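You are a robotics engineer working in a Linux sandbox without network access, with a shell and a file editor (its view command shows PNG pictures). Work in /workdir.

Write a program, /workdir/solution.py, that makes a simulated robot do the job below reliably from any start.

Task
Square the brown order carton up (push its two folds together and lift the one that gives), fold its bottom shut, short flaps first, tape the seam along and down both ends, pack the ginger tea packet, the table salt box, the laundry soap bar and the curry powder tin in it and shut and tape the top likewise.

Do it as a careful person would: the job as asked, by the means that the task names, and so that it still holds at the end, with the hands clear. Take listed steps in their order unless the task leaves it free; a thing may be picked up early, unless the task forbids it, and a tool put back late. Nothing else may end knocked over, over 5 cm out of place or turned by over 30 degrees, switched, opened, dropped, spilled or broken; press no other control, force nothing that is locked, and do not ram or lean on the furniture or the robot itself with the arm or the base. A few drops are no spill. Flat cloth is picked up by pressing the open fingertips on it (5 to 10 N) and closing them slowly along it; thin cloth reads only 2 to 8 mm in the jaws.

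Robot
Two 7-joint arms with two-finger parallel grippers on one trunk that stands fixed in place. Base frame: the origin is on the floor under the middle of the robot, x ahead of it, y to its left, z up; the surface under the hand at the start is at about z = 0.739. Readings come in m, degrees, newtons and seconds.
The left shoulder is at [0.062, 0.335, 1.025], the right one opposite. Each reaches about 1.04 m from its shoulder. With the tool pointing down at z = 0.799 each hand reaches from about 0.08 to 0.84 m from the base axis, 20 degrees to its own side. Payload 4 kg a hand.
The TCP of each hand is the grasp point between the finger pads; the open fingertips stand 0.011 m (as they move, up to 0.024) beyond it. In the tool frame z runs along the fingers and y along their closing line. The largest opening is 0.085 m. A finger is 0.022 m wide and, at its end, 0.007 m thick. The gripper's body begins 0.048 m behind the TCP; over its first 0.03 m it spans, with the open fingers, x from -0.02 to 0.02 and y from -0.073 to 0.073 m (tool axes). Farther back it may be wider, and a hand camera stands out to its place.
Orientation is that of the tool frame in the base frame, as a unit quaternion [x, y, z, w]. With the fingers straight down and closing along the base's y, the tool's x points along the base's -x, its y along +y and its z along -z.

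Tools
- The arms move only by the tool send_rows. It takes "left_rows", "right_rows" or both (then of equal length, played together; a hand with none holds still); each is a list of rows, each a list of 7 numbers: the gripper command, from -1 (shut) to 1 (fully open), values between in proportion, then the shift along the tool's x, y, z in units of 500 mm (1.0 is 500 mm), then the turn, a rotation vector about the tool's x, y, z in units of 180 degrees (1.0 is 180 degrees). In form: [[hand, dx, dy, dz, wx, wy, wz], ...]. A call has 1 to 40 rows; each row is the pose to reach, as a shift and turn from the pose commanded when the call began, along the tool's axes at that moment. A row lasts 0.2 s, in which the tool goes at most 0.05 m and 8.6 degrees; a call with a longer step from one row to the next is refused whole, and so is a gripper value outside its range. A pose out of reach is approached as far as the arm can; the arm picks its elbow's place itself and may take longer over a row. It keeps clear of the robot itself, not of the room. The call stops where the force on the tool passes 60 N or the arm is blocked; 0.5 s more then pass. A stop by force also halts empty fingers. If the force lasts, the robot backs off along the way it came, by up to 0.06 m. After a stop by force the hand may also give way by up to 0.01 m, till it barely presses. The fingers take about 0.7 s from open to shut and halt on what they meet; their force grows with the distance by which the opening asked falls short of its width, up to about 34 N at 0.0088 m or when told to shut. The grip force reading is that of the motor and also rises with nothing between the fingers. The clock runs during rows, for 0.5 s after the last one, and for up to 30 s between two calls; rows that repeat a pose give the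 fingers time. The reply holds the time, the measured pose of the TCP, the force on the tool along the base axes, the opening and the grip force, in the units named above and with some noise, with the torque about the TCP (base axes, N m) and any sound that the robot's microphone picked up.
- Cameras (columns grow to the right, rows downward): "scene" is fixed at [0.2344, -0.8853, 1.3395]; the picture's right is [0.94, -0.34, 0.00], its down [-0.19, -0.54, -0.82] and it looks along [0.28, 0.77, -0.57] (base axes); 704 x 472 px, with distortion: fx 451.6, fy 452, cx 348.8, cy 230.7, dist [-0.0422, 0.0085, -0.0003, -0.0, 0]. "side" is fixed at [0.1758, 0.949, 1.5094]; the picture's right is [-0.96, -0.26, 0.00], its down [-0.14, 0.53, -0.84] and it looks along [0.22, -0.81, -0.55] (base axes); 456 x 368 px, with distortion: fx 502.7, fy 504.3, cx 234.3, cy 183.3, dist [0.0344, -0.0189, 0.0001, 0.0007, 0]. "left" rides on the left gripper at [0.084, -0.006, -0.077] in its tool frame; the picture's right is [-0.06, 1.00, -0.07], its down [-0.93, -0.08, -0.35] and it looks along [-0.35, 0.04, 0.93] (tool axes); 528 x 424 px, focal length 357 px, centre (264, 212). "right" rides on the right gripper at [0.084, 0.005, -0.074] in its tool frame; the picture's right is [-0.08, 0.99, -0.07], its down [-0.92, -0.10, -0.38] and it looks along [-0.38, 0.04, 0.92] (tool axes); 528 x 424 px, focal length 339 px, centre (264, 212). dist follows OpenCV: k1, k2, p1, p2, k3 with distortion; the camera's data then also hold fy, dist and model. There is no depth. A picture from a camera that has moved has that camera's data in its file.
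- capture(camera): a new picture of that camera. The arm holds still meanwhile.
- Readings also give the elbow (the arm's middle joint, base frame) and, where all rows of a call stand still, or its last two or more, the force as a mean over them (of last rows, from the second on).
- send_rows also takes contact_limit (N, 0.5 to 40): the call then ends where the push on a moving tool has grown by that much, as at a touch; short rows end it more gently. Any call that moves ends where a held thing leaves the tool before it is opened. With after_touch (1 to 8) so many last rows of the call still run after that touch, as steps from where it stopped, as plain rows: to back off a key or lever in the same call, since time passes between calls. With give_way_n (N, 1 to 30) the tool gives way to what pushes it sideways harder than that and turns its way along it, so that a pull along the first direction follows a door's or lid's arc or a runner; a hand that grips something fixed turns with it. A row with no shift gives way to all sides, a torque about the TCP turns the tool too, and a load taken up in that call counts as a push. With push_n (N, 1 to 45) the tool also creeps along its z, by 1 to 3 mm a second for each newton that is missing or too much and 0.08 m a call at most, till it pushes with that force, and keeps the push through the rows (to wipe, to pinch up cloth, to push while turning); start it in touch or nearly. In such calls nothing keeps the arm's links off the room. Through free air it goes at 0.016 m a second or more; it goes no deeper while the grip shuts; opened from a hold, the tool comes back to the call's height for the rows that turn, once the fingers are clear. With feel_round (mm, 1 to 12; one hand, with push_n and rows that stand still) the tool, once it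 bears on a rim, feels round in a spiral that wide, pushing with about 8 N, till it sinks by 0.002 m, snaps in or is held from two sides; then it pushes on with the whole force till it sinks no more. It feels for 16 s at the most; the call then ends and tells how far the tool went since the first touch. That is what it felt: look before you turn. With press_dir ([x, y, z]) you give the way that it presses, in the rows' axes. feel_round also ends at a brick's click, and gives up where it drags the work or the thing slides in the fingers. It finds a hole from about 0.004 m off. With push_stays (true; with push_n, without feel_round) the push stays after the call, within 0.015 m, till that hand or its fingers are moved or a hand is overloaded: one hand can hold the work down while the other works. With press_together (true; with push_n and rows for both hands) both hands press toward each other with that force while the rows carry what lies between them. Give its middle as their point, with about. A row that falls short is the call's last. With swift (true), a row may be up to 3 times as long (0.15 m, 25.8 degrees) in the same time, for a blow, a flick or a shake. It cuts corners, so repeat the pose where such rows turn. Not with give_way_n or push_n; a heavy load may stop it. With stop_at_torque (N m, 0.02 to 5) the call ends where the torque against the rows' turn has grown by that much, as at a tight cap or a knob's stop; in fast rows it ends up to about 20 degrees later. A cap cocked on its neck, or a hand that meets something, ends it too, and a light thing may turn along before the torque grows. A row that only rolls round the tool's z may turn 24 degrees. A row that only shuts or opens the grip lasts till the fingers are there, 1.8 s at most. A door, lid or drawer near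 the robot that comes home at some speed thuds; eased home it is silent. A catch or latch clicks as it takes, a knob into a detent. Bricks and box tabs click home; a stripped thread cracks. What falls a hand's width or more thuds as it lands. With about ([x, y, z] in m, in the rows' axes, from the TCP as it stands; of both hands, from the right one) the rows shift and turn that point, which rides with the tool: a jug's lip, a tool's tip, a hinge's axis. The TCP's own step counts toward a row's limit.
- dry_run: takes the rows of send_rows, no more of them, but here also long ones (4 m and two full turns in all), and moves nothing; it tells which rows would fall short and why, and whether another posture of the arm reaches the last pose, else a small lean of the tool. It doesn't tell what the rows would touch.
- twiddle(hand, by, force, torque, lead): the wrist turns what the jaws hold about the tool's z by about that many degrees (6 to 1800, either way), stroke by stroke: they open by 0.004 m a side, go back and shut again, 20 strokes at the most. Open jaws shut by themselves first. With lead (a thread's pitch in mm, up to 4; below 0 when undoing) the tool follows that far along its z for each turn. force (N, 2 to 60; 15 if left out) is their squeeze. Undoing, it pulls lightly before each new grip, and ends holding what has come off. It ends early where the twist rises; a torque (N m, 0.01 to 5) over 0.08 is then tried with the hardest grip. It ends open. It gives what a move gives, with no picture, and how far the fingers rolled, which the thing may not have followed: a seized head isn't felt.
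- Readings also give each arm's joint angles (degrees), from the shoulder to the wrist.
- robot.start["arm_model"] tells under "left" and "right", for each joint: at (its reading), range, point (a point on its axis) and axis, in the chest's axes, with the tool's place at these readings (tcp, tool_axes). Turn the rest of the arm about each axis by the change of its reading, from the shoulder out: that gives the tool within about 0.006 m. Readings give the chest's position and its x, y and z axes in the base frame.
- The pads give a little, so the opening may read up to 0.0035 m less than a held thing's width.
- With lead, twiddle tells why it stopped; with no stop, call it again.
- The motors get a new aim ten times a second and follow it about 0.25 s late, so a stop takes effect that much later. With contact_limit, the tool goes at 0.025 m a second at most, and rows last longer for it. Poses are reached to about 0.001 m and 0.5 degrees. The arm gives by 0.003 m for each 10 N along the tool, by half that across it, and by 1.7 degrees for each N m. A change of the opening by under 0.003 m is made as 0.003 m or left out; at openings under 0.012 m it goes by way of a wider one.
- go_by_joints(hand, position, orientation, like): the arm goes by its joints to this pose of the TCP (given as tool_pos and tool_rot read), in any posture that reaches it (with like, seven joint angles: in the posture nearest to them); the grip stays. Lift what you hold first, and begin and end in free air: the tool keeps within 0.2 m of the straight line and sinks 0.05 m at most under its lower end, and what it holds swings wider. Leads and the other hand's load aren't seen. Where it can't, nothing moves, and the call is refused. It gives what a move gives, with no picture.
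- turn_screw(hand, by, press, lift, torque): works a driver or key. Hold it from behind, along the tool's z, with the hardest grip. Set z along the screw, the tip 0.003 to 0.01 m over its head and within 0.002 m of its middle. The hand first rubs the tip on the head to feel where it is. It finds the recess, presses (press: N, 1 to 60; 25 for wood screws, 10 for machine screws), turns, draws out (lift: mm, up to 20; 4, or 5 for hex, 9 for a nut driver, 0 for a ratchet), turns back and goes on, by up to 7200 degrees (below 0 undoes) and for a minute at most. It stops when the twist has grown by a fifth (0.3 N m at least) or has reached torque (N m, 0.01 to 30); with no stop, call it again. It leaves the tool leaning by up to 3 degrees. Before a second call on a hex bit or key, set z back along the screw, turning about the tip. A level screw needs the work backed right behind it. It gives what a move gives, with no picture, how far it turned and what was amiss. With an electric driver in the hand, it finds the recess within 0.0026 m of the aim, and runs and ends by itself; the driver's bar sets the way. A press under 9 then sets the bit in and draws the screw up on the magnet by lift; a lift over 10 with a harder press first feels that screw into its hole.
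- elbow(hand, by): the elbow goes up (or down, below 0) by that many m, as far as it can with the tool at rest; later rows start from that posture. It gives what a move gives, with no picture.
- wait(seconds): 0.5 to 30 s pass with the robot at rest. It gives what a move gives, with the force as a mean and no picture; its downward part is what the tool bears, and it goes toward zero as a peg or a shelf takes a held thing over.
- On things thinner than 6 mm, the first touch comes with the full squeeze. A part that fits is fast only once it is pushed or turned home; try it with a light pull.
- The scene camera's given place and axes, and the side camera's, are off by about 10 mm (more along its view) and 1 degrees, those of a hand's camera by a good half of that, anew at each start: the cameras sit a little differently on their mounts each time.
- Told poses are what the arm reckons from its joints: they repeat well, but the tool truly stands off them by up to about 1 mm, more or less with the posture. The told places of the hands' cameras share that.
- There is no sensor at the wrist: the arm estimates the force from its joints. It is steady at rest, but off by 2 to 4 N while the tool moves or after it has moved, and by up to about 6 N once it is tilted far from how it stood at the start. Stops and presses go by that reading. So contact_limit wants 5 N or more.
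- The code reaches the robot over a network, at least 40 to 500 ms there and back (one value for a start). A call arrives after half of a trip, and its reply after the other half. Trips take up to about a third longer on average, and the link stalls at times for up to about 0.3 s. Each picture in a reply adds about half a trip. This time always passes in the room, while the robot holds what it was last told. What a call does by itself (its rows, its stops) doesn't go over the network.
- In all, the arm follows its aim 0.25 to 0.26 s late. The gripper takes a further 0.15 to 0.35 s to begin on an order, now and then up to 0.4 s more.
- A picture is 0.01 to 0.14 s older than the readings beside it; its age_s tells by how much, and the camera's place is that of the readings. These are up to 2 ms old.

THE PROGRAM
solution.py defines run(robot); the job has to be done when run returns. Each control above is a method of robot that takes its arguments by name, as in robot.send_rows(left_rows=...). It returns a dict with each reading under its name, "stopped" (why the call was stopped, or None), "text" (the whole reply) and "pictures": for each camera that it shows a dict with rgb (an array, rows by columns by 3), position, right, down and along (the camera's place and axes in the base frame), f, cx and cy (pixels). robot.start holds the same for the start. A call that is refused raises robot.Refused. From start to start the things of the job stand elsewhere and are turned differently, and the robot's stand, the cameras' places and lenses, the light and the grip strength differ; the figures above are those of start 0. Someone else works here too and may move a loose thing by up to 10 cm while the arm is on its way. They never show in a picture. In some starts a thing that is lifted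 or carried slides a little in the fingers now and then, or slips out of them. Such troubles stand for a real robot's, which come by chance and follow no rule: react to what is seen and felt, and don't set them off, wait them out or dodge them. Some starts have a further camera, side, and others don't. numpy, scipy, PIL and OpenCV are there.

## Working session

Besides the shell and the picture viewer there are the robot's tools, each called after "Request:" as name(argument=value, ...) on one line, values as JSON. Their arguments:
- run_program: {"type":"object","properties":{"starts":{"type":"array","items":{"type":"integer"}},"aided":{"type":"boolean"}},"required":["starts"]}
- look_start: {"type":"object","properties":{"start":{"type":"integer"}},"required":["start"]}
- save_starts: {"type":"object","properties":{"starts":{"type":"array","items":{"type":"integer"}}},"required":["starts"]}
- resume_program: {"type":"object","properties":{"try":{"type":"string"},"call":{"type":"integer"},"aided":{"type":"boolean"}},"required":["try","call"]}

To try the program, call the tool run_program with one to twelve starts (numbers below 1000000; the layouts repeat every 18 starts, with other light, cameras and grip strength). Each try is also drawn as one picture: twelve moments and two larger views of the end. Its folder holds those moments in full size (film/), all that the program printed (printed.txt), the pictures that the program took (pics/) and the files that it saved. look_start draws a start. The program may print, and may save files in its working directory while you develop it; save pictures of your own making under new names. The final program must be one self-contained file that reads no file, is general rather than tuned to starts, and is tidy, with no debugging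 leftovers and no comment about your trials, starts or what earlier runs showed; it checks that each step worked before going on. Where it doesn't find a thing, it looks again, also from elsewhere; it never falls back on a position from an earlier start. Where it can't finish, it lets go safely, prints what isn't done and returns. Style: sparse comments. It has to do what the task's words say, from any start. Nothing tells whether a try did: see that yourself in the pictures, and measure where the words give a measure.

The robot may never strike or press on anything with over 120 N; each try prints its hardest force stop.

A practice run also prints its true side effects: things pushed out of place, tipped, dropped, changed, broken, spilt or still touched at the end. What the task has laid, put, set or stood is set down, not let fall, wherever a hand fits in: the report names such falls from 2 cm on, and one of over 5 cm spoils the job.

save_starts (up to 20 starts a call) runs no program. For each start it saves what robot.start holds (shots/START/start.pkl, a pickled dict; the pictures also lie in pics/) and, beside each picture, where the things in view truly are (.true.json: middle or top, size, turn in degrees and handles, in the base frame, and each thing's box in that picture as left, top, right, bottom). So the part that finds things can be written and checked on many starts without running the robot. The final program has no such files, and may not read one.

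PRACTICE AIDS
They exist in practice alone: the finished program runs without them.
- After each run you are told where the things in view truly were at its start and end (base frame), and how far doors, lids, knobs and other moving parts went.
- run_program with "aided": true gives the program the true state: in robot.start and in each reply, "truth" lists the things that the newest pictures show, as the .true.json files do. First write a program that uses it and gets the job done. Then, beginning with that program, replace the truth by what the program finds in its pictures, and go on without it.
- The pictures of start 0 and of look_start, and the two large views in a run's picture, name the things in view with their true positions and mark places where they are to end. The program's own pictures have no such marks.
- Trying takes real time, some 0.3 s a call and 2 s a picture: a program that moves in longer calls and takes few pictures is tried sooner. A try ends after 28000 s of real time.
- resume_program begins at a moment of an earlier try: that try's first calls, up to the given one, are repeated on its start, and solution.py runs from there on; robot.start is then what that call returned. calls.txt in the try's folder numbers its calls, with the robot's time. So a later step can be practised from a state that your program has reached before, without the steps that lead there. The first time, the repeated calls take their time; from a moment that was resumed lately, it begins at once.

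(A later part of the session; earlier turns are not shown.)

```bash
cd /workdir && cp solution.py keep/final_v2.py && sed -n 1,420p solution.py
```

```text
"""Erects, tapes, packs and seals the order carton. Lengths are in metres, angles in degrees."""
import contextlib
import itertools
import math
import re

import cv2
import numpy as np
from scipy.optimize import least_squares
from scipy.spatial.transform import Rotation

X, Y, Z = np.eye(3)
HANDS = ('left', 'right')
OPEN = 0.085
WIDE, SHUT = dict.fromkeys(HANDS, OPEN), dict.fromkeys(HANDS, 0.0)

# Carton, measured from its middle to the middle of the board.
HALF_LENGTH, HALF_WIDTH = 0.107, 0.077
SHORT_HINGE, LONG_HINGE = 0.0468, 0.0507
FLAP, SKIN, NOTCH = 0.0755, 0.002, 0.003
FLAT_MIDDLE, FLAT_TOP = 0.0065, {'left': 0.0097, 'right': 0.0132}

GOODS = {
    'ginger tea packet': (0.095, 0.050, 0.036),
    'table salt box': (0.085, 0.052, 0.040),
    'laundry soap bar': (0.100, 0.046, 0.034),
    'curry powder tin': (0.050, 0.050, 0.042),
}
TIN = 'curry powder tin'
CARTON, GUN, LEAFLET = 'brown order carton', 'red tape gun', 'carton leaflet'

# Tape gun in its own axes: x to the nose, y to the side of the roll, z off the steel plate.
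GUN_SIZE = (0.307, 0.125, 0.058)
HANDLE = np.array([-0.034, -0.018, 0.0])    # held right behind the roll, or the nose droops
GRASPS = (95, 0), (90, 0), (80, -0.003), (70, -0.007)    # slopes, and slides that keep the fingertips off the roll
GUN_GRIP = (-0.087, -0.018, 0.0), (0.132, 0.020, 0.030)
BUTT, PLATE_CORNER = np.array([-0.125, -0.018, 0.0]), (-0.037, 0.024)
ROLL, NOSE = np.array([0.036, 0.009, 0.0]), np.array([0.152, -0.05, -0.029])
HUB, HUB_RADIUS = ROLL + Z * 0.025, 0.037
ROLLER, ROLLER_RADIUS = np.array([0.1415, -0.050, 0.0]), 0.012
GUN_SPHERES = [(0.036, 0.009, 0, 0.056), (0.13, -0.04, 0, 0.03), (0.09, -0.03, 0, 0.035), (-0.135, -0.018, 0, 0.022),
               (-0.09, -0.018, 0, 0.022)]

HANDY = np.array([0.50, -0.14])     # where both hands work best
WORK_AREA = (0.30, 0.50, 0.4)
OFF_TABLE = {'left': 0.0016, 'right': 0.006}    # of the fingertips, as they push the folds
STANCES = range(-15, 46, 10), (0, 90, -90)      # leans and rolls of a hand that presses on the flat carton
TRIES = 5
TAB = 0.043                         # tape down each end
# How far the hands aim past a surface; the give of the arms turns that into a push.
DRAG, CLAMP, HOLD_DOWN, WALL_PRESS, TOP_PRESS = 0.006, 0.005, 0.014, 0.009, 0.004
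ROLLER_GIVE = 0.0065
BUMP = 10                           # newtons


class Trouble(Exception):
    pass


def require(condition, problem):
    if not condition:
        raise Trouble(problem)


def unit(v):
    v = np.asarray(v, float)
    return v / np.linalg.norm(v)


def cos_sin(deg):
    return math.cos(math.radians(deg)), math.sin(math.radians(deg))


def swung(a, b, deg):
    c, s = cos_sin(deg)
    return a * c + b * s


def turn(axis, deg):
    return cv2.Rodrigues(unit(axis) * math.radians(deg))[0]


def heading(v):
    return math.degrees(math.atan2(v[1], v[0]))


def wrap(deg, period=360):
    return (deg + period / 2) % period - period / 2


def frame(z, x):
    z = unit(z)
    x = unit(x - z * np.dot(x, z))
    return np.column_stack([x, np.cross(z, x), z])


def angle(a, b):
    return math.degrees(math.acos(np.clip((np.trace(a.T @ b) - 1) / 2, -1, 1)))


def within(a, b, slack):
    return np.linalg.norm(a[0] - b[0]) < slack and angle(a[1], b[1]) < 400 * slack


def blend(a, b, s):
    twist = Rotation.from_matrix(a[1].T @ b[1]).as_rotvec()
    return a[0] + s * (b[0] - a[0]), a[1] @ cv2.Rodrigues(s * twist)[0]


def shifted(pose, by):
    return pose[0] + by, pose[1]


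def carried(pose, about, to, R):
    return to + R @ (pose[0] - about), R @ pose[1]


def by_hand(steps):
    steps = steps if isinstance(steps, list) else [steps]
    return {h: [step[h] for step in steps] for h in steps[0]}


def raised(step, by):
    return {h: shifted(pose, Z * by) for h, pose in step.items()}


def only(hand, steps):
    return [{hand: step[hand]} for step in steps]


def other(hand):
    return HANDS[hand == 'left']


def tip_length(gap):
    return float(np.interp(gap, [0, 0.03, 0.05, 0.07, OPEN], [0.024, 0.0232, 0.0212, 0.0168, 0.011]))


def touching(R, point, *normals, gap=0.0, finger=0):
    """Tool pose at which the fingertips (or the one on that side of the tool) touch planes through a point."""
    thick = 0.0035 if finger else gap / 2 + 0.007
    stand_off = sum(n * (abs(R[:, 0] @ n) * 0.011 + abs(R[:, 1] @ n) * thick) for n in normals)
    return point + stand_off - R @ [0, finger * (gap / 2 + thick), tip_length(gap)], R


def on_flap(R, hinge, out, fold, reach, **fingers):
    """Tool pose that holds an upright flap folded that far, away from the side `out`."""
    normal = swung(out, Z, fold)
    return touching(R, hinge + swung(Z, -out, fold) * reach + normal * SKIN, normal, **fingers)


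def twists(name):
    return range(0, 360, 20 if name == TIN else 180)


def gun_grasp(slope, slide, aside=0.0):
    """Pose of the tool in the gun's axes."""
    return HANDLE + (slide, aside, 0), frame(swung(X, -Z, slope), X)


def gun_spheres(grasp):
    return [(*(grasp[1].T @ (p - grasp[0])), radius) for *p, radius in GUN_SPHERES]


def held_gun(pose, grasp):
    R = pose[1] @ grasp[1].T
    return Box(pose[0] - R @ grasp[0], R, GUN_SIZE)


def wielded(steps, grasp, offset=0):
    """Turns steps that give the pose of the gun's roller into steps of the right hand."""
    return [{**step, 'right': carried(grasp, ROLLER, *shifted(step['right'], offset))} for step in steps]


class Box:
    def __init__(self, centre, R, size):
        self.centre, self.R, self.half = np.array(centre, float), R, np.array(size) / 2

    def but(self, **changes):
        return Box(**{'centre': self.centre, 'R': self.R, 'size': 2 * self.half, **changes})

    def spine(self):
        return self.centre + np.outer((-1, 0, 1), self.R[:, 0] * (self.half[0] - self.half[1]))

    def distance(self, points):
        q = np.abs((points - self.centre) @ self.R) - self.half
        return np.linalg.norm(np.maximum(q, 0), axis=-1) + np.minimum(q.max(-1), 0)


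class Carton(Box):
    """Axes: along the seam, across it, bottom to top. folds: of the (short, long) flaps at the bottom and the top."""

    def __init__(self, centre, R, corner=90, folds=((0, 0), (0, 0))):
        self.corner, self.folds, self.upper = corner, folds, int(R[2, 2] > 0.5)
        super().__init__(centre, R, 2 * np.abs(self.panels()).max((0, 1)) + 2 * SKIN)

    def but(self, **changes):
        return Carton(**{'centre': self.centre, 'R': self.R, 'corner': self.corner, 'folds': self.folds, **changes})

    def folded(self, *upper):
        return self.but(folds=[upper if end == self.upper else fold for end, fold in enumerate(self.folds)])

    def sheared(self, corner):
        """With that corner angle, and the front wall where it is."""
        shift = (swung(-X, Y, corner) - swung(-X, Y, self.corner)) * (HALF_WIDTH - SKIN)
        return self.but(centre=self.centre + self.R @ shift, corner=corner)

    def lean(self):
        """How far the upper long flaps are folded in."""
        return self.folds[self.upper][1]

    def top(self):
        return self.centre + Z * (LONG_HINGE + SKIN)

    def panels(self):
        length, width = X * (HALF_LENGTH - SKIN), swung(-X, Y, self.corner) * (HALF_WIDTH - SKIN)
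        quads = []
        for kind, (middle, half, hinge) in enumerate([(length, width, SHORT_HINGE), (width, -length, LONG_HINGE)]):
            inward = unit(np.cross(Z, half))
            middle = middle - inward * SKIN
            spans = [(-Z * hinge, Z * hinge, half)]
            spans += [(end * hinge, end * hinge + swung(end, inward, fold[kind]) * FLAP, half - unit(half) * NOTCH)
                      for end, fold in zip((-Z, Z), self.folds)]
            quads += [middle + [a - side, a + side, b + side, b - side] for a, b, side in spans]
        return np.concatenate([quads, np.array(quads) * [-1, -1, 1]])


class Arm:
    """Shoulder, elbow and wrist model of one arm, to tell how well it reaches a chain of poses."""
    SWIVELS = np.arange(-40, 91, 10)
    LIMITS = np.array([175, 126, 175, 145, 175, 117, 175.0])

    def __init__(self, hand, start):
        model = start['arm_model'][hand]
        points = np.array(model['point']) + start['chest position']
        self.side = 1 if hand == 'left' else -1
        self.shoulder = np.r_[points[0, :2], points[1, 2]]
        self.upper = np.linalg.norm(points[3] - points[1])
        self.fore = np.linalg.norm(points[5] - points[3])
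        self.hand = np.linalg.norm(np.array(model['tcp']) - model['point'][5])

    def orientation(self, q):
        s = self.side
        return (turn(Z, -s * q[0]) @ turn(Y, q[1]) @ turn(Z, s * q[2]) @ turn(Y, q[3])
                @ turn(Z, s * q[4]) @ turn(Y, q[5]) @ turn(Z, s * q[6] + 180))

    def postures(self, poses):
        """Joint angles, elbow places and degrees of room for each pose and each swivel of the elbow."""
        def euler(M):
            return np.degrees([np.arctan2(M[..., 1, 2], M[..., 0, 2]), np.arccos(np.clip(M[..., 2, 2], -1, 1)),
                               np.arctan2(M[..., 2, 1], -M[..., 2, 0])])

        def units(v):
            return v / np.linalg.norm(v, axis=-1, keepdims=True)

        a, b, s = self.upper, self.fore, self.side
        R = np.array([pose[1] for pose in poses])[:, None]
        wrist = np.array([pose[0] for pose in poses])[:, None] - self.hand * R[..., 2] - self.shoulder
        reach = np.linalg.norm(wrist, axis=-1, keepdims=True)
        n, span = wrist / reach, np.clip(reach, a - b + 0.002, a + b - 0.002)
        along = (a * a - b * b + span ** 2) / (2 * span)
        up = units(Z - n * n[..., 2:])
        swivel = np.radians(self.SWIVELS)[None, :, None]
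        elbow = n * along + np.sqrt(a * a - along ** 2) * (np.cos(swivel) * up + np.sin(swivel) * s * np.cross(up, n))
        upper, fore = elbow / a, (n * span - elbow) / b
        axis = units(np.cross(upper, fore))
        q1, q2, q3 = euler(np.stack([np.cross(axis, upper), axis, upper], -1))
        q5, q6, q7 = euler(np.stack([np.cross(axis, fore), axis, fore], -2) @ (R * [-1, -1, 1]))
        q4 = np.degrees(np.arccos(np.clip((upper * fore).sum(-1), -1, 1)))
        q = np.stack([-s * q1, q2, s * q3, q4, s * q5, q6, s * q7], -1)
        room = np.minimum((self.LIMITS - np.abs(q)).min(-1), (a + b - reach[..., 0]) * 500)
        forward = np.degrees(np.arccos(n[..., 2]) - np.arccos(along[..., 0] / a))
        return q, elbow + self.shoulder, np.minimum(np.minimum(room, q6 - 8), forward + 10)

    def plan(self, poses, now=None):
        """Cost, joint angles and elbow places of the chain of postures that keeps most room."""
        q, elbow, room = self.postures(poses)
        own = (np.maximum(0, 22 - room) ** 2 + 500 * np.maximum(0, 5 - room) + 0.05 * (self.SWIVELS - 4) ** 2
               + 1e5 * np.maximum(0, self.shoulder[2] + 0.02 - elbow[..., 2]) ** 2)
        cost = own[0] + (0 if now is None else 1e5 * (np.abs(q[0] - now).max(1) > 130))
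        links = []
        for k in range(1, len(poses)):
            jump = np.abs(q[k][:, None] - q[k - 1][None]).max(2)
            total = cost[None] + 0.01 * jump ** 2 + 1e5 * (jump > 130)
            links.append(total.argmin(1))
            cost = own[k] + total.min(1)
        chain = [int(cost.argmin())]
        for link in reversed(links):
            chain.insert(0, int(link[chain[0]]))
        pick = np.arange(len(poses)), chain
        return own[pick].max() + 1e5 * (cost.min() - own[pick].sum() >= 1e5), q[pick], elbow[pick]


class Bot:
    """Moves the hands through steps (a pose for each hand named) and keeps them clear of the known things."""
    # Spheres (x, y, z, radius) that cover gripper, camera and wrist in the tool's axes.
    BODY = [(0, 0.048, -0.05, 0.022), (0, -0.048, -0.05, 0.022), (0, 0.048, -0.08, 0.024), (0, -0.048, -0.08, 0.024),
            (0, 0, -0.115, 0.04), (0, 0, -0.17, 0.045), (0, 0, -0.24, 0.05), (0, 0, -0.31, 0.06),
            (0.082, 0, -0.096, 0.027), (0.06, 0, -0.164, 0.038), (-0.038, 0, -0.1, 0.022)]

    def __init__(self, robot):
        self.robot = robot
        self.last = robot.start
        self.arm = {h: Arm(h, robot.start) for h in HANDS}
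        self.aim = {h: self.pose(h) for h in HANDS}
        self.jaw = {h: self.gap(h) for h in HANDS}
        self.load = {h: [] for h in HANDS}
        self.things = {'trunk': Box((-0.06, 0, 1.1), np.eye(3), (0.08, 0.08, 0.9))}
        self.table = 0.74
        self.heard = ''

    def pose(self, h):
        return np.array(self.last[h + '_tool_pos']), Rotation.from_quat(self.last[h + '_tool_rot']).as_matrix()

    def gap(self, h):
        return self.last[h + '_finger_gap']

    def force(self, h):
        return np.array(self.last.get(h + '_mean force') or self.last[h + '_wrist_force'])

    def holds(self, h):
        return self.gap(h) > self.jaw[h] + 0.0005 and self.last[h + '_grip_force'] > 3

    def joints(self, h):
        return np.array(self.last[h + '_joint angles'])

    def spheres(self, h, poses, elbows, gap):
        own = np.array(self.BODY + [(0, s * (gap / 2 + 0.004), z, 0.011) for s in (1, -1)
                                    for z in (-0.02, tip_length(gap) - 0.011)] + self.load[h])
        hand = np.array([p + own[:, :3] @ R.T for p, R in poses])
        wrist, shoulder = hand[:, 7], self.arm[h].shoulder
        links = [wrist + s * (elbows - wrist) for s in (0.25, 0.5, 0.75, 1)]
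        links += [elbows + s * (shoulder - elbows) for s in (0.25, 0.5, 0.75, 1)]
        links += [links[-1] - Z * 0.1, links[-1] - Z * 0.2]
        return np.concatenate([hand, np.stack(links, 1)], 1), np.r_[own[:, 3], [0.055] * len(links)]

    def rate(self, steps, jaw=None, skip=(), margin=0.02, onward=False):
        """How awkward these poses are for the joints, and how near they come to things and to each other."""
        cost, bodies, gaps, tracks = 0.0, [], [], by_hand(steps)
        for h, poses in tracks.items():
            resting = all(pose is self.aim[h] for pose in poses)
            poses = poses[:1] if resting else poses
            strain, _, elbows = self.arm[h].plan(poses, self.joints(h) if onward else None)
            points, radii = self.spheres(h, poses, elbows, (jaw or {}).get(h, self.jaw[h]))
            bodies.append((points, radii))
            if not resting:
                cost += strain
                gaps += [(box.distance(points) - radii).min(1) for name, box in self.things.items() if name not in skip]
                gaps.append((points[..., 2] - radii).min(1) - self.table + margin)
        if len(bodies) == 2:
            (a, ra), (b, rb) = bodies
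            gaps.append((np.linalg.norm(a[:, :, None] - b[:, None], axis=3) - ra[:, None] - rb).min((1, 2)))
        return cost + sum(500 * (np.maximum(0, 1 - gap / margin) ** 2 + np.maximum(0, gap / -0.002) ** 2).sum() for gap in gaps)

    def ranked(self, motion, *options, jaw=None, skip=(CARTON,)):
        """A motion (a list of phases, each a list of steps) in all combinations of the options, the handiest first."""
        return sorted(itertools.starmap(motion, itertools.product(*options)),
                      key=lambda phases: self.rate(sum(phases, []), jaw, skip))

    def best(self, motion, *options, **rating):
        return self.ranked(motion, *options, **rating)[0]

    def each(self, motion, *options, **rating):
        """The best motion of two hands that each have their own choice of the options."""
            return [[{**a, **b} for a, b in zip(*phase)] for phase in zip(left, right)]

        return self.best(together, *(self.ranked(motion, [h], *options, **rating)[:5] for h in HANDS), **rating)

    def row(self, h, p, R):
        p0, R0 = self.aim[h]
        turned = Rotation.from_matrix(R0.T @ R).as_rotvec() / math.pi
        return [float(v) for v in (np.clip(2 * self.jaw[h] / OPEN - 1, -1, 1), *(R0.T @ (p - p0) / 0.5), *turned)]

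    def send(self, fine, **options):
        """Plays one row for each step. Returns why the rows ended early, or None."""
        rows = {h + '_rows': [self.row(h, *pose) for pose in poses] for h, poses in by_hand(fine).items()}
        self.last = self.robot.send_rows(**rows, **options)
        self.heard += self.last.get('heard') or ''
        why = self.last['stopped']
        self.aim.update({h: self.pose(h) for h in HANDS} if why else fine[-1])
        for h in fine[-1]:
            if not within(self.pose(h), self.aim[h], 0.02 + 0.001 * np.linalg.norm(self.force(h))):
                why = f'the {h} hand fell short'
                self.aim.update({h: self.pose(h) for h in fine[-1]})
        for h in HANDS:
            if self.load[h] and not self.holds(h):
                self.load[h] = []
                raise Trouble(f'the {h} hand lost what it held')
        return why

    def path(self, steps, pace, deg):
        now, fine = dict(self.aim), []
        for to in steps if isinstance(steps, list) else [steps]:
            n = math.ceil(max(max(np.linalg.norm(to[h][0] - now[h][0]) / pace, angle(now[h][1], to[h][1]) / deg, 1)
                              for h in to))
            fine += [{h: blend(now[h], to[h], (i + 1) / n) for h in to} for i in range(n)]
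            now = to
        return fine

    def attempt(self, steps, pace=0.03, deg=8.0, hold=0, jaw=None, **options):
        """Returns why the hands did not get through the steps, or None."""
        fine, before = self.path(steps, pace, deg), dict(self.aim)
        fine += fine[-1:] * hold
        self.jaw.update({h: jaw[h] for h in fine[0] if h in (jaw or {}) and not self.load[h]})
        while fine:
            why = self.send(fine[:40], **options)
            parted = re.search(r'row (\d+) \(\w+ hand\): the held thing left', why or '')
            if parted:
                # Empty fingers that come off the card count as having lost it.
                fine = self.path([{**before, **step} for step in fine[int(parted[1]) - 1:]], pace, deg)
            elif why:
                return why
            else:
                fine = fine[40:]
        return None

    def move(self, steps, **how):
        why = self.attempt(steps, **how)
        if why:
```

```bash
cd /workdir && sed -n 420,935p solution.py
```

```text
        if why:
            raise Trouble(why)

    def insist(self, h, step):
        """Moves on past the step by as much as the arm gives under its load."""
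        self.move({h: shifted(step[h], self.aim[h][0] - self.pose(h)[0])}, hold=3)

    def grip(self, **jaws):
        self.attempt({h: self.aim[h] for h in jaws}, hold=1, jaw=jaws)

    def route(self, h, poses, height, inward):
        """Waypoints to the first of these poses, turning the tool the way round that its joints allow."""
        arm, home = self.arm[h], np.array([0.42, self.arm[h].side * 0.3, 0])
        ends = []
        for p, R in (self.aim[h], poses[0]):
            via = p + inward * (home - p)
            ends.append((np.r_[via[:2], max(p[2], height)], R))
        q0 = arm.plan([self.aim[h], ends[0]], self.joints(h))[1][-1]
        q1 = arm.plan([ends[1]] + poses)[1][0]
        n = math.ceil(np.abs(q1 - q0).max() / 30 + 1e-6)
        middle = [(ends[0][0] + s * (ends[1][0] - ends[0][0]), arm.orientation(q0 + s * (q1 - q0)))
                  for s in np.arange(1, n) / n]
        return [ends[0]] + middle + [ends[1], poses[0]]

    def travel(self, steps, jaw=None, skip=()):
        """Takes the hands through free air to the first step, in postures that suit the later ones."""
        todo = by_hand(steps)
        while todo:
            ways = []
            for (h, poses), rise, inward in itertools.product(todo.items(), (0, 0.06, 0.12, 0.2, 0.3, 0.4), (0, 0.35, 0.8)):
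                low = min(self.aim[h][0][2], poses[0][0][2])
                way = [{h: pose} for pose in self.route(h, poses, low + rise, inward)]
                fine = [{**self.aim, **step} for step in self.path(way, 0.03, 15)]
                ways.append((self.rate(fine, jaw, skip, 0.03, onward=True) + 8 * len(fine), h, way))
            _, h, way = min(ways, key=lambda w: w[0])
            poses = todo.pop(h)
            if not self.follow(h, way, jaw):
                self.untwist(h, poses)
            self.raise_elbow(h, poses)
            self.settle(h, poses[0])

    def follow(self, h, way, jaw):
        """Returns whether the hand got there and, if it is empty, with its wrist bent the right way."""
        fine = self.path(way, 0.048, 8.4)
        tilted = not self.load[h] and max(step[h][1][2, 2] for step in fine) > -0.7
        stride = 8 if tilted else len(fine)
        for k in range(0, len(fine), stride):
            self.raise_elbow(h, [self.aim[h]] + by_hand(fine[k:])[h])
            if self.attempt(fine[k:k + stride], pace=0.049, deg=8.5, jaw=jaw):
                return False
        return self.joints(h)[5] > 0 or bool(self.load[h])

    def raise_elbow(self, h, poses):
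        """Left to itself, the arm lets its elbow sink till the wrist is straight and flips over."""
        sunk = self.arm[h].plan(poses)[2][0, 2] - self.last[h + '_elbow'][2]
        if sunk > (0.008 if 0 < self.joints(h)[5] < 60 else 0.035):
            with contextlib.suppress(self.robot.Refused):
                self.last = self.robot.elbow(hand=h, by=float(sunk))

    def settle(self, h, goal):
        """After a stop, or with a load, the hand stands a little off its aim."""
        if not within(self.pose(h), goal, 0.0015):
            self.aim[h] = self.pose(h)
            self.move({h: goal})

    def untwist(self, h, poses):
        """Going by the joints swings the hand wide, so that begins and ends high up."""
        def aloft(p, R):
            return np.r_[p[:2], max(p[2] + 0.03, self.table + 0.33)], R

        self.attempt({h: aloft(*self.aim[h])})
        p, R = aloft(*poses[0])
        try:
            self.last = self.robot.go_by_joints(hand=h, position=p.tolist(),
                                                orientation=Rotation.from_matrix(R).as_quat().tolist(),
                                                like=self.arm[h].plan([(p, R)] + poses)[1][0].tolist())
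        except self.robot.Refused as refusal:
            raise Trouble(f'the {h} hand cannot get there: {refusal}') from None
        self.aim[h] = self.pose(h)
        self.move({h: poses[0]})


TEA, SALT, SOAP = list(GOODS)[:3]
# log(red / green), log(green / blue) and their spreads
COLOURS = {CARTON: (0.23, 0.32, 0.09, 0.12), TEA: (0.53, 0.70, 0.10, 0.25), SALT: (0.02, 0.03, 0.08, 0.10),
           SOAP: (0.10, 0.75, 0.09, 0.18), GUN: (0.80, 0.10, 0.17, 0.14)}
PAPER = (0.05, 0.1)
HINT, MATCH, SURE = 0.3, 0.5, 0.78
SLANTS = (-12, 0, 12, 25, 40)
VIEW_DISTANCE = {CARTON: 0.44, GUN: 0.38, LEAFLET: 0.5}
LOOKOUTS = [('left', 0.45, 0.15), ('right', 0.5, -0.35), ('left', 0.7, 0.2), ('right', 0.75, -0.25),
            ('right', 0.6, -0.65), ('left', 0.35, 0.4)]


def cuboid(centre, size):
    return np.array(centre) + np.array(list(itertools.product((-0.5, 0.5), repeat=3))) * size


def parts(name, thing):
    """The convex pieces of a thing that show its colour, each as corner points in the base frame."""
    if name == CARTON:
        quads = thing.panels()
        normals = np.cross(quads[:, 1] - quads[:, 0], quads[:, 2] - quads[:, 1])[:, None]
        normals *= SKIN / np.linalg.norm(normals, axis=2, keepdims=True)
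        local = np.concatenate([quads + normals, quads - normals], 1)
    elif name == GUN:
        local = grip, hub = cuboid(*GUN_GRIP), HUB + [swung(X, Y, deg) * HUB_RADIUS for deg in range(0, 360, 10)]
        if thing.R[2, 2] < -0.9:
            local = np.minimum(grip, (PLATE_CORNER[0], 1, 1)), np.maximum(hub * [1, 1, -1], (-1, PLATE_CORNER[1], -1))
    else:
        local = [cuboid((0, 0, 0), 2 * thing.half)]
    return [thing.centre + points @ thing.R.T for points in local]


def likeliest(found):
    return max(found, key=lambda pair: pair[0])


def fill(mask, outlines, value):
    for points in outlines:
        cv2.fillConvexPoly(mask, cv2.convexHull(np.clip(points * 16, -1e6, 1e6).round().astype(np.int32)), value, shift=4)
    return mask


class Shot:
    """A picture of a hand camera, sorted by colour. `fix` corrects the camera's place and axes, `tint` its colours."""

    def __init__(self, picture, fix, tint):
        self.rgb, self.fix = picture['rgb'].astype(np.float32), fix
        self.place = np.array(picture['position'])
        self.axes = np.column_stack([picture[k] for k in ('right', 'down', 'along')])
        self.focal, self.middle = picture['f'], np.array([picture['cx'], picture['cy']]) - 0.5
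        tone = np.log(cv2.GaussianBlur(self.rgb, (0, 0), 0.8) + 8)
        self.light, self.hue = tone.mean(2), -np.diff(tone, axis=2) - tint
        bluish = (self.hue[..., 0] < -0.1) & (self.hue.sum(2) < -0.15)
        bluish |= bluish.mean() < 0.02
        table = (*np.minimum(np.median(self.hue[bluish], 0), (-0.17, 0.07)), 0.09, 0.11)
        label = np.argmin([(((self.hue - c[:2]) / c[2:]) ** 2).sum(2) for c in (*COLOURS.values(), table)], 0)
        label[self.light < 3.2] = -1
        masks = self.masks = {name: label == k for k, name in enumerate((*COLOURS, 'table'))}
        white = np.maximum(3.7, self.light - np.linalg.norm(self.hue - PAPER, axis=2))
        masks[LEAFLET] = white > cv2.blur(white, (121, 121)) + 0.05
        masks[TIN] = ~(masks[GUN] | masks[TEA] | masks[SOAP])
        brighter = self.light - np.median(self.light[bluish])
        masks[CARTON] |= masks[TEA] | masks[SALT] & (brighter < 0) & (self.hue.sum(2) > 0.15)   # tape, and shade
        masks[SALT] &= brighter > 0.2
        masks['table'] &= brighter > -0.5
        top = np.argwhere(cv2.erode(np.uint8(masks['table']), np.ones((5, 5))))[:, ::-1]
        self.over_table = fill(np.zeros(label.shape, np.float32), [top] * (len(top) > 0), 1)

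    def mask(self, name):
        size = 3 if name in (CARTON, LEAFLET) else 7
        mask = cv2.morphologyEx(np.uint8(self.masks[name]), cv2.MORPH_CLOSE, np.ones((size, size)))
        if name == LEAFLET:
            cv2.drawContours(mask, cv2.findContours(mask, cv2.RETR_EXTERNAL, cv2.CHAIN_APPROX_SIMPLE)[0], -1, 1, -1)
        return np.float32(mask) * 2 - 1

    def tint(self):
        """How far the brown card in the picture is off its colour."""
        off, tint = self.hue[self.light > 4.3] - COLOURS[CARTON][:2], np.zeros(2)
        for window in (0.17, 0.1, 0.06):
            card = off[np.abs(off - tint).max(1) < window]
            if len(card) > 0.03 * self.light.size:
                tint = np.median(card, 0)
        return tint

    def erase(self, name, pieces):
        covered = fill(np.zeros(self.light.shape, np.uint8), map(self.pixels, pieces), 1)
        self.masks[name] &= cv2.dilate(covered, np.ones((5, 5))) == 0

    def pixels(self, points, fix=None):
        fix = self.fix if fix is None else fix
        local = ((points - self.place) @ self.axes - fix[:3]) @ cv2.Rodrigues(fix[3:])[0]
        return self.middle + self.focal * local[..., :2] / np.maximum(local[..., 2:], 0.01)

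    def cast(self, points, height):
        eye = self.place + self.axes @ self.fix[:3]
        return eye + (points - eye) * (height - eye[2]) / (points[..., 2:] - eye[2])

    def at(self, image, pixels):
        return cv2.remap(image, pixels.astype(np.float32), None, cv2.INTER_LINEAR)

    def plan(self, image, centre, reach, cell):
        """The image laid out on a level grid round that point, and the grid."""
        span = np.arange(-round(reach / cell), round(reach / cell) + 1) * cell
        grid = centre + span[:, None, None] * X + span[None, :, None] * Y
        return self.at(image, self.pixels(grid)), grid

    def match(self, name, thing, reach, yaws):
        """Score (1 is a full match) and pose of the best overlap of the thing's outline with its colour."""
        if name == TIN and thing.R[2, 2] > 0.5:
            return self.match_lid(thing, reach)
        size = np.linalg.norm(thing.half) * 1.5 + 0.02
        cell = size / 50
        seen, grid = self.plan(self.mask(name), thing.centre, reach + size, cell)
        far = np.linalg.norm(grid - thing.centre, axis=2) > reach
        found = []
        for yaw in yaws:
            turned = thing.but(R=turn(Z, yaw) @ thing.R)
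            outlines = [(self.cast(p, thing.centre[2]) - thing.centre)[:, 1::-1] / cell + 50 for p in parts(name, turned)]
            inside = fill(np.zeros((101, 101), np.float32), outlines, 1)
            rim = cv2.dilate(inside, np.ones((11, 11))) - inside
            score = cv2.filter2D(seen, -1, 0.65 * inside / inside.sum() - 0.35 * rim / rim.sum()) - 9 * far
            found.append((score.max(), turned.but(centre=grid.reshape(-1, 3)[score.argmax()])))
        return likeliest(found)

    def match_lid(self, tin, reach):
        """The tin is known by the rings on its lid."""
        top = tin.centre + Z * tin.half[2]
        light, grid = self.plan(self.light, top, reach, 0.001)
        coloured = 1 - self.plan(np.float32(self.masks[TIN]), top, reach, 0.001)[0]
        dx, dy = np.gradient(light)
        slope = (dx + 1j * dy) ** 2 / (dx * dx + dy * dy + 0.03 ** 2)
        span = np.arange(-28, 29)
        spoke = span[:, None] + 1j * span
        rings = np.exp(2j * np.angle(spoke)) * (np.abs(np.abs(spoke) - 20) < 6.5)
        score = (cv2.filter2D(slope.real, -1, rings.real) + cv2.filter2D(slope.imag, -1, rings.imag)) / np.abs(rings).sum()
        score = 2 * score - 2 * cv2.blur(coloured, (35, 35))
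        return score.max(), tin.but(centre=grid.reshape(-1, 3)[score.argmax()] - Z * tin.half[2])

    def edges(self, name, thing, window, fix):
        """Points on the thing's outline (as blends of two corners), their normals, where the picture has the edge,
        and how many such points there ought to be."""
        outlines = [self.pixels(p, fix) for p in parts(name, thing)]
        corners = np.concatenate(outlines)
        samples, first = [], 0
        for points in outlines:
            hull = cv2.convexHull(points.astype(np.float32), returnPoints=False)[:, 0] + first
            first += len(points)
            for i, j in zip(hull, np.roll(hull, -1)):
                n = min(int(np.linalg.norm(corners[j] - corners[i]) / 4), 150)
                samples += [(i, j, (k + 0.5) / n) for k in range(n)]
        i, j, s = (np.array(column) for column in zip(*samples))
        run = corners[j] - corners[i]
        at = corners[i] + run * s[:, None]
        normal = run[:, ::-1] * [1, -1] / np.linalg.norm(run, axis=1, keepdims=True)
        free = fill(np.ones(self.light.shape, np.float32), outlines, 0)
        outer = (self.at(free, at[:, None] + normal[:, None] * [[2], [5]]) > 0.99).all(1)
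        plain = np.float32(self.masks['table'] | self.masks[name])
        hidden = (self.at(plain, at[:, None] + normal[:, None] * [[-5], [5]]) < 0.5).all(1)
        beyond = self.at(self.over_table * (self.light > 3.6), at[:, None] + normal[:, None] * [[5], [8]])
        hidden |= (beyond < 0.5).all(1)
        offsets = np.arange(-window - 4, window + 5)
        colour = self.at(self.mask(name), at[:, None] + normal[:, None] * offsets[:, None])
        drop = cv2.filter2D(colour, -1, np.array([[1.0] * 4 + [0] + [-1] * 4]) / 8)[:, 4:-4]
        best = (drop - 0.01 * np.abs(offsets[4:-4])).argmax(1)
        at = at + normal * (best - window)[:, None]
        across = self.at(self.rgb, at[:, None] + normal[:, None] * np.arange(-3, 4)[:, None])
        step = across[:, :1] - across[:, -1:]
        share = np.clip(((across - across[:, -1:]) * step).sum(2) / ((step ** 2).sum(2) + 1), 0, 1)
        at += normal * (share.sum(1, keepdims=True) - 3.5)
        keep = outer & (drop.max(1) > 0.75)
        return i[keep], j[keep], s[keep, None], normal[keep], at[keep], (outer * (1 - 0.7 * (hidden & ~keep))).sum()


class Eyes:
    def __init__(self, bot):
        self.bot, self.things = bot, bot.things
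        self.fix = {h: np.zeros(6) for h in HANDS}
        self.tint = {h: np.zeros(2) for h in HANDS}
        self.seen, self.top, self.doubted = np.float32(0), None, np.zeros(3)
        self.overview, self.latest, self.otherwise, self.mount = [], [], [], {}
        for h in HANDS:
            (p, R), shot = bot.pose(h), Shot(bot.robot.start['pictures'][h], self.fix[h], self.tint[h])
            self.mount[h] = R.T @ (shot.place - p), R.T @ shot.axes

    def shoot(self, h, balance=False):
        picture = self.bot.robot.capture(camera=h)['pictures'][h]
        if balance:
            self.tint[h] = Shot(picture, self.fix[h], 0).tint()
        return Shot(picture, self.fix[h], self.tint[h])

    def viewpoint(self, h, target, distance, slant, veer, roll):
        away = swung(X, Y, heading(target - self.bot.arm[h].shoulder) - veer * self.bot.arm[h].side)
        along = swung(-Z, away, slant)
        place, axes = self.mount[h]
        R = turn(along, roll) @ frame(along, np.cross(away, Z)) @ turn(X, -3) @ axes.T
        return target - along * distance - R @ place, R

    def view(self, h, target, distance, slants=SLANTS, rolls=(-60, 0, 60)):
        bot, veers = self.bot, (20, 45) if min(slants) > 0 else (0, 30)

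        def awkward(option):
            pose = self.viewpoint(h, target, distance, *option)
            return bot.rate({**bot.aim, h: pose}, margin=0.06) + 0.2 * angle(pose[1], bot.aim[h][1]) + 3 * abs(option[0])

        pose = self.viewpoint(h, target, distance, *min(itertools.product(slants, veers, rolls), key=awkward))
        bot.travel({h: pose}, WIDE)

    def park(self, *hands):
        poses = {h: self.viewpoint(h, np.array([0.58, 0.17 if h == 'left' else -0.47, 0.74]), 0.6, -4, 0, 0) for h in hands}
        self.bot.travel({h: pose for h, pose in poses.items() if not within(pose, self.bot.aim[h], 0.01)}, WIDE)

    def fit(self, name, thing, shots, calibrate=False):
        """Moves the thing's outline onto the edges in the pictures. Returns the share that fits, and the thing."""
        spread = np.array([0.03, 0.03, 15, 10, 10, 10] + ([0.005] * 3 + [0.01] * 3) * 2 * calibrate)

        def model(x):
            moved = {'centre': thing.centre + [x[0], x[1], 0], 'R': turn(Z, x[2]) @ thing.R}
            if name == CARTON and thing.corner > 20:
                moved['corner'] = thing.corner + x[3]
                moved['centre'][2] = thing.sheared(moved['corner']).centre[2]
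                moved['folds'] = [np.add(fold, x[4:6] * (fold[1] < 80 and end * thing.R[2, 2] > 0.5))
                                  for end, fold in zip((-1, 1), thing.folds)]
            return thing.but(**moved)

        def fixes(x):
            return [shot.fix + (x[6:12] if shot.fix is self.fix['left'] else x[12:]) if calibrate else shot.fix
                    for shot in shots]

        def misfit(x):
            corners = np.concatenate(parts(name, model(x)))
            gaps = []
            for shot, fix, (i, j, s, normal, at, _) in zip(shots, fixes(x), edges):
                uv = shot.pixels(corners, fix)
                gaps.append(((uv[i] + (uv[j] - uv[i]) * s - at) * normal).sum(1))
            return np.concatenate(gaps)

        x = np.zeros(len(spread))
        for window in (16, 8, 4, 3):
            edges = [shot.edges(name, model(x), window, fix) for shot, fix in zip(shots, fixes(x))]
            for _ in range(3):
                weight = 0.5 / np.hypot(1, misfit(x) * 4 / window)
                x = least_squares(lambda y: np.r_[misfit(y * spread) * weight, y], x / spread, max_nfev=3).x * spread
        slack = np.clip(0.8 / thing.distance(shots[0].place), 2, 5 if name == CARTON else 2)
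        share = (np.abs(misfit(x)) < slack).sum() / max(20, sum(e[-1] for e in edges))
        if calibrate and share > MATCH:
            self.fix['left'] += x[6:12]
            self.fix['right'] += x[12:]
        fitted = model(x)
        # Flaps that are nearly down hardly show in the outline.
        return share, fitted.folded(90, 90) if name == CARTON and fitted.lean() > 68 else fitted

    def shapes(self, name):
        """The ways in which a thing can lie on the table."""
        table = self.bot.table
        if name == CARTON:
            return [self.things.get(CARTON) or Carton(Z * (table + FLAT_MIDDLE), frame(X, Y), 2), *self.otherwise]
        if name == LEAFLET:
            return [Box(Z * (table + 0.132), frame(swung(Z, X, 29.5), X), (0.002, 0.42, 0.303))]
        if name == GUN:
            return [Box(Z * (table + GUN_SIZE[2] / 2), R, GUN_SIZE) for R in (np.eye(3), turn(Y, -4) @ turn(X, 180))]
        a, b, c = GOODS[name]
        sizes = [(a, b, c), (a, c, b), (b, c, a)][:1 if name == TIN else 3]
        return [Box(Z * (table + size[2] / 2), np.eye(3), size) for size in sizes]

    def seek(self, name, shape, shots, near=None):
        """Score and rough pose of the best match in these pictures, near a place or anywhere."""
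        yaws = {CARTON: range(-48, 49, 8), LEAFLET: range(-32, 33, 8), GUN: range(0, 360, 8)}.get(name, range(0, 180, 12))
        found = []
        for shot in shots:
            middle = shot.cast(shot.place + shot.axes[:, 2], shape.centre[2]) if near is None else near
            thing = shape.but(centre=np.r_[middle[:2], shape.centre[2]])
            thing = shot.match(name, thing, 0.45 if near is None else 0.14, yaws)[1]
            for _ in range(2):
                score, thing = shot.match(name, thing, 0.05, range(-6, 7, 2))
            found.append((score, thing))
        return likeliest(found)

    def hide_others(self, name, shots):
        """The tape roll, the leaflet and its stand, and the carton have colours like those of the goods."""
        for big in self.things.keys() & {CARTON, GUN, LEAFLET} - {name} if name != CARTON else ():
            thing = self.things[big]
            pieces = parts(big, thing)
            if big == GUN:
                pieces = [thing.centre + cuboid(ROLL, (0.11, 0.11, 0.06)) @ thing.R.T]
            if big == LEAFLET:
                pieces = [np.r_[pieces[0], (pieces[0] + thing.R[:, 0] * 0.06) * [1, 1, 0] + Z * self.bot.table]]
            for shot in shots:
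                shot.erase(name, pieces)

    def locate(self, name, shapes, shots, near):
        rough = [self.seek(name, shape, shots, near) for shape in shapes]
        fine = [self.fit(name, thing, shots) if score > HINT and name != TIN else (score, thing) for score, thing in rough]
        return fine[np.argmax([a[0] / 2 + b[0] for a, b in zip(rough, fine)])]

    def hints(self, name, shots):
        self.hide_others(name, shots)
        for _ in range(3):
            score, thing = likeliest(self.seek(name, shape, shots) for shape in self.shapes(name)[:2])
            if score < HINT:
                return
            if self.top.distance(thing.centre) < 0:
                yield thing
            for shot in shots:
                shot.erase(name, parts(name, thing))

    def leads(self, name):
        """Guesses at the thing's pose: where it was, then what is seen from other places over the table."""
        if name in self.things:
            yield self.things[name]
        elif name == LEAFLET:
            yield self.shapes(name)[0].but(centre=self.things[CARTON].centre + [0.33, 0, 0.13])
        else:
            yield from self.hints(name, self.overview)
        for h, x, y in LOOKOUTS:
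            self.park(other(h))
            self.view(h, np.array([x, y, self.bot.table]), 0.58)
            self.chart([self.shoot(h)])
            yield from self.hints(name, self.overview)

    def inspect(self, name, lead, hands):
        """Looks at a thing from near by, and follows it if it is not where the lead has it."""
        slants = (35, 45) if name == LEAFLET else (25, 35) if len(hands) == 2 else SLANTS
        for _ in range(3):
            for h in hands:
                self.view(h, lead.centre, VIEW_DISTANCE.get(name, 0.25), slants)
            self.latest = [self.shoot(h) for h in hands]
            self.hide_others(name, self.latest)
            score, thing = self.locate(name, self.shapes(name), self.latest, lead.centre)
            if score < HINT or np.linalg.norm((thing.centre - lead.centre)[:2]) < 0.04:
                return score, thing
            lead = thing
        return 0, None

    def find(self, name, hands=HANDS):
        score, thing = MATCH, None
        for lead in self.leads(name):
            score, thing = likeliest([(score, thing), self.inspect(name, lead, hands)])
            if score > (MATCH if name == CARTON else SURE):
                break
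        require(thing, f'the {name} is not to be seen')
        self.things[name] = thing
        if name == CARTON:
            self.otherwise = []
        return thing

    def confirm(self, name, hands):
        """Checks, from where the hands are now, that nobody has moved the thing since it was found."""
        known, shots = self.things[name], [self.shoot(h) for h in hands]
        score, thing = self.seek(name, known, shots, known.centre) if name == TIN else self.fit(name, known, shots)
        found_again = np.linalg.norm(known.centre - self.doubted) < 0.004
        if (score < MATCH or np.linalg.norm(thing.centre - known.centre) > 0.008) and not found_again:
            self.doubted = known.centre
            raise Trouble(f'the {name} has moved')

    def shows(self, name):
        """Whether the latest pictures have the thing about where it is thought to be."""
        return any(shot.match(name, self.things[name], 0.05, range(0, 180, 12))[0] > HINT for shot in self.latest)

    def gun_in_hand(self, guess):
        """Slope and slide of the right hand's grasp on the tape gun, from the dark ring round its hub."""
        shot, pose = self.shoot('right'), self.bot.pose('right')
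        dark = np.minimum(cv2.morphologyEx(shot.light + shot.hue[..., 0] / 2, cv2.MORPH_BLACKHAT, np.ones((25, 25))), 0.5)
        thin = 4 * (cv2.GaussianBlur(dark, (0, 0), 2.5) - cv2.GaussianBlur(dark, (0, 0), 10))
        ring, best = HUB + [swung(X, Y, deg) * HUB_RADIUS for deg in range(0, 360, 4)], np.r_[guess, 0]
        for steps, counts in (((1, 0.001, 0.001), (36, 22, 3)), ((0.2, 0.0002, 0.0002), (12, 12, 5))):
            slopes, slides, asides = (b + np.arange(-n, n + 1) * step for b, step, n in zip(best, steps, counts))
            shifts, found = np.array(list(itertools.product(slides, asides, [0]))), []
            for slope in slopes:
                gun = held_gun(pose, gun_grasp(slope, 0))
                at = shot.pixels(gun.centre + (ring - shifts[:, None]) @ gun.R.T)
                scores = shot.at(thin, at).sum(1) / np.maximum(25, shot.at(np.ones_like(thin), at).sum(1))
                found.append((scores.max(), np.array([slope, *shifts[scores.argmax(), :2]])))
            score, best = likeliest(found)
        return best[:2] if score > 0.45 else np.array(guess)

    def chart(self, shots):
        """Adds what these pictures show of the table top, and fits a rectangle to it."""
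        self.overview, middle, cell = shots, np.array([0.6, -0.15, self.bot.table]), 0.005
        for shot in shots:
            self.seen = np.maximum(self.seen, shot.plan(np.float32(shot.masks['table']), middle, 160 * cell, cell)[0])
        require(self.seen.any(), 'the table is not to be seen')

        def profiles(yaw):
            turned = cv2.warpAffine(self.seen, cv2.getRotationMatrix2D((160, 160), -yaw, 1), self.seen.shape)
            return np.array([turned.sum(1), turned.sum(0)])

        yaw = max(range(-25, 26), key=lambda deg: (np.diff(profiles(deg)) ** 2).sum())
        low, high = np.transpose([np.flatnonzero(p > 0.25 * p.max())[[0, -1]] - 160 for p in profiles(yaw)]) * cell
        self.top = Box(middle + turn(Z, yaw) @ [*(low + high) / 2, 0], turn(Z, yaw), (*(high - low), 2))

    def look_round(self):
        self.park(*HANDS)
        self.chart([self.shoot(h, balance=CARTON not in self.things) for h in HANDS])

    def calibrate(self):
        """Views of the flat carton from far and near, turned two ways, tell how the cameras sit on the hands."""
        flat, shots = self.things[CARTON], []
        for h in HANDS:
            self.park(other(h))
            corner = flat.centre + flat.R @ [0.13 * self.bot.arm[h].side, 0, -0.07]
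            for roll, (target, distance) in itertools.product((-70, 70), ((flat.centre, 0.44), (corner, 0.21))):
                self.view(h, target, distance, rolls=(roll,))
                shots.append(self.shoot(h, balance=distance > 0.4))
        share, _ = self.fit(CARTON, self.seek(CARTON, flat, shots[::2], flat.centre)[1], shots, calibrate=True)
        require(share > MATCH, 'the views of the carton do not agree')


class Job:
    def __init__(self, robot):
        self.bot = Bot(robot)
        self.eyes = Eyes(self.bot)
        self.things = self.bot.things
        self.station = self.seam = self.gun_style = None
        self.gun_place = self.gun_seen = self.gun_bias = self.gun_hold = None
        self.pushes = 0
        self.taken = {}
        self.loose = list(GOODS)
        self.stacks = {1: [], -1: []}
        self.taped = [False, False]

    @property
    def carton(self):
        return self.things[CARTON]

    def steps(self):
        """What is to be done, how, and how to tell that it is done."""
        return [('find the things', self.survey, lambda: self.seam is not None),
                ('move the goods aside', self.make_room, lambda: not self.in_the_way()),
                ('draw the carton in', self.draw_in, lambda: self.placed(2, X)),
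                ('square the carton up', self.square, self.is_square),
                ('turn it bottom up', self.upend, lambda: self.carton.R[2, 2] < -0.5),
                ('line it up', self.line_up, lambda: self.placed(0, self.seam)),
                ('shut and tape the bottom', self.seal, self.sealed),
                ('put the tape gun aside', self.return_gun, self.gun_is_back),
```

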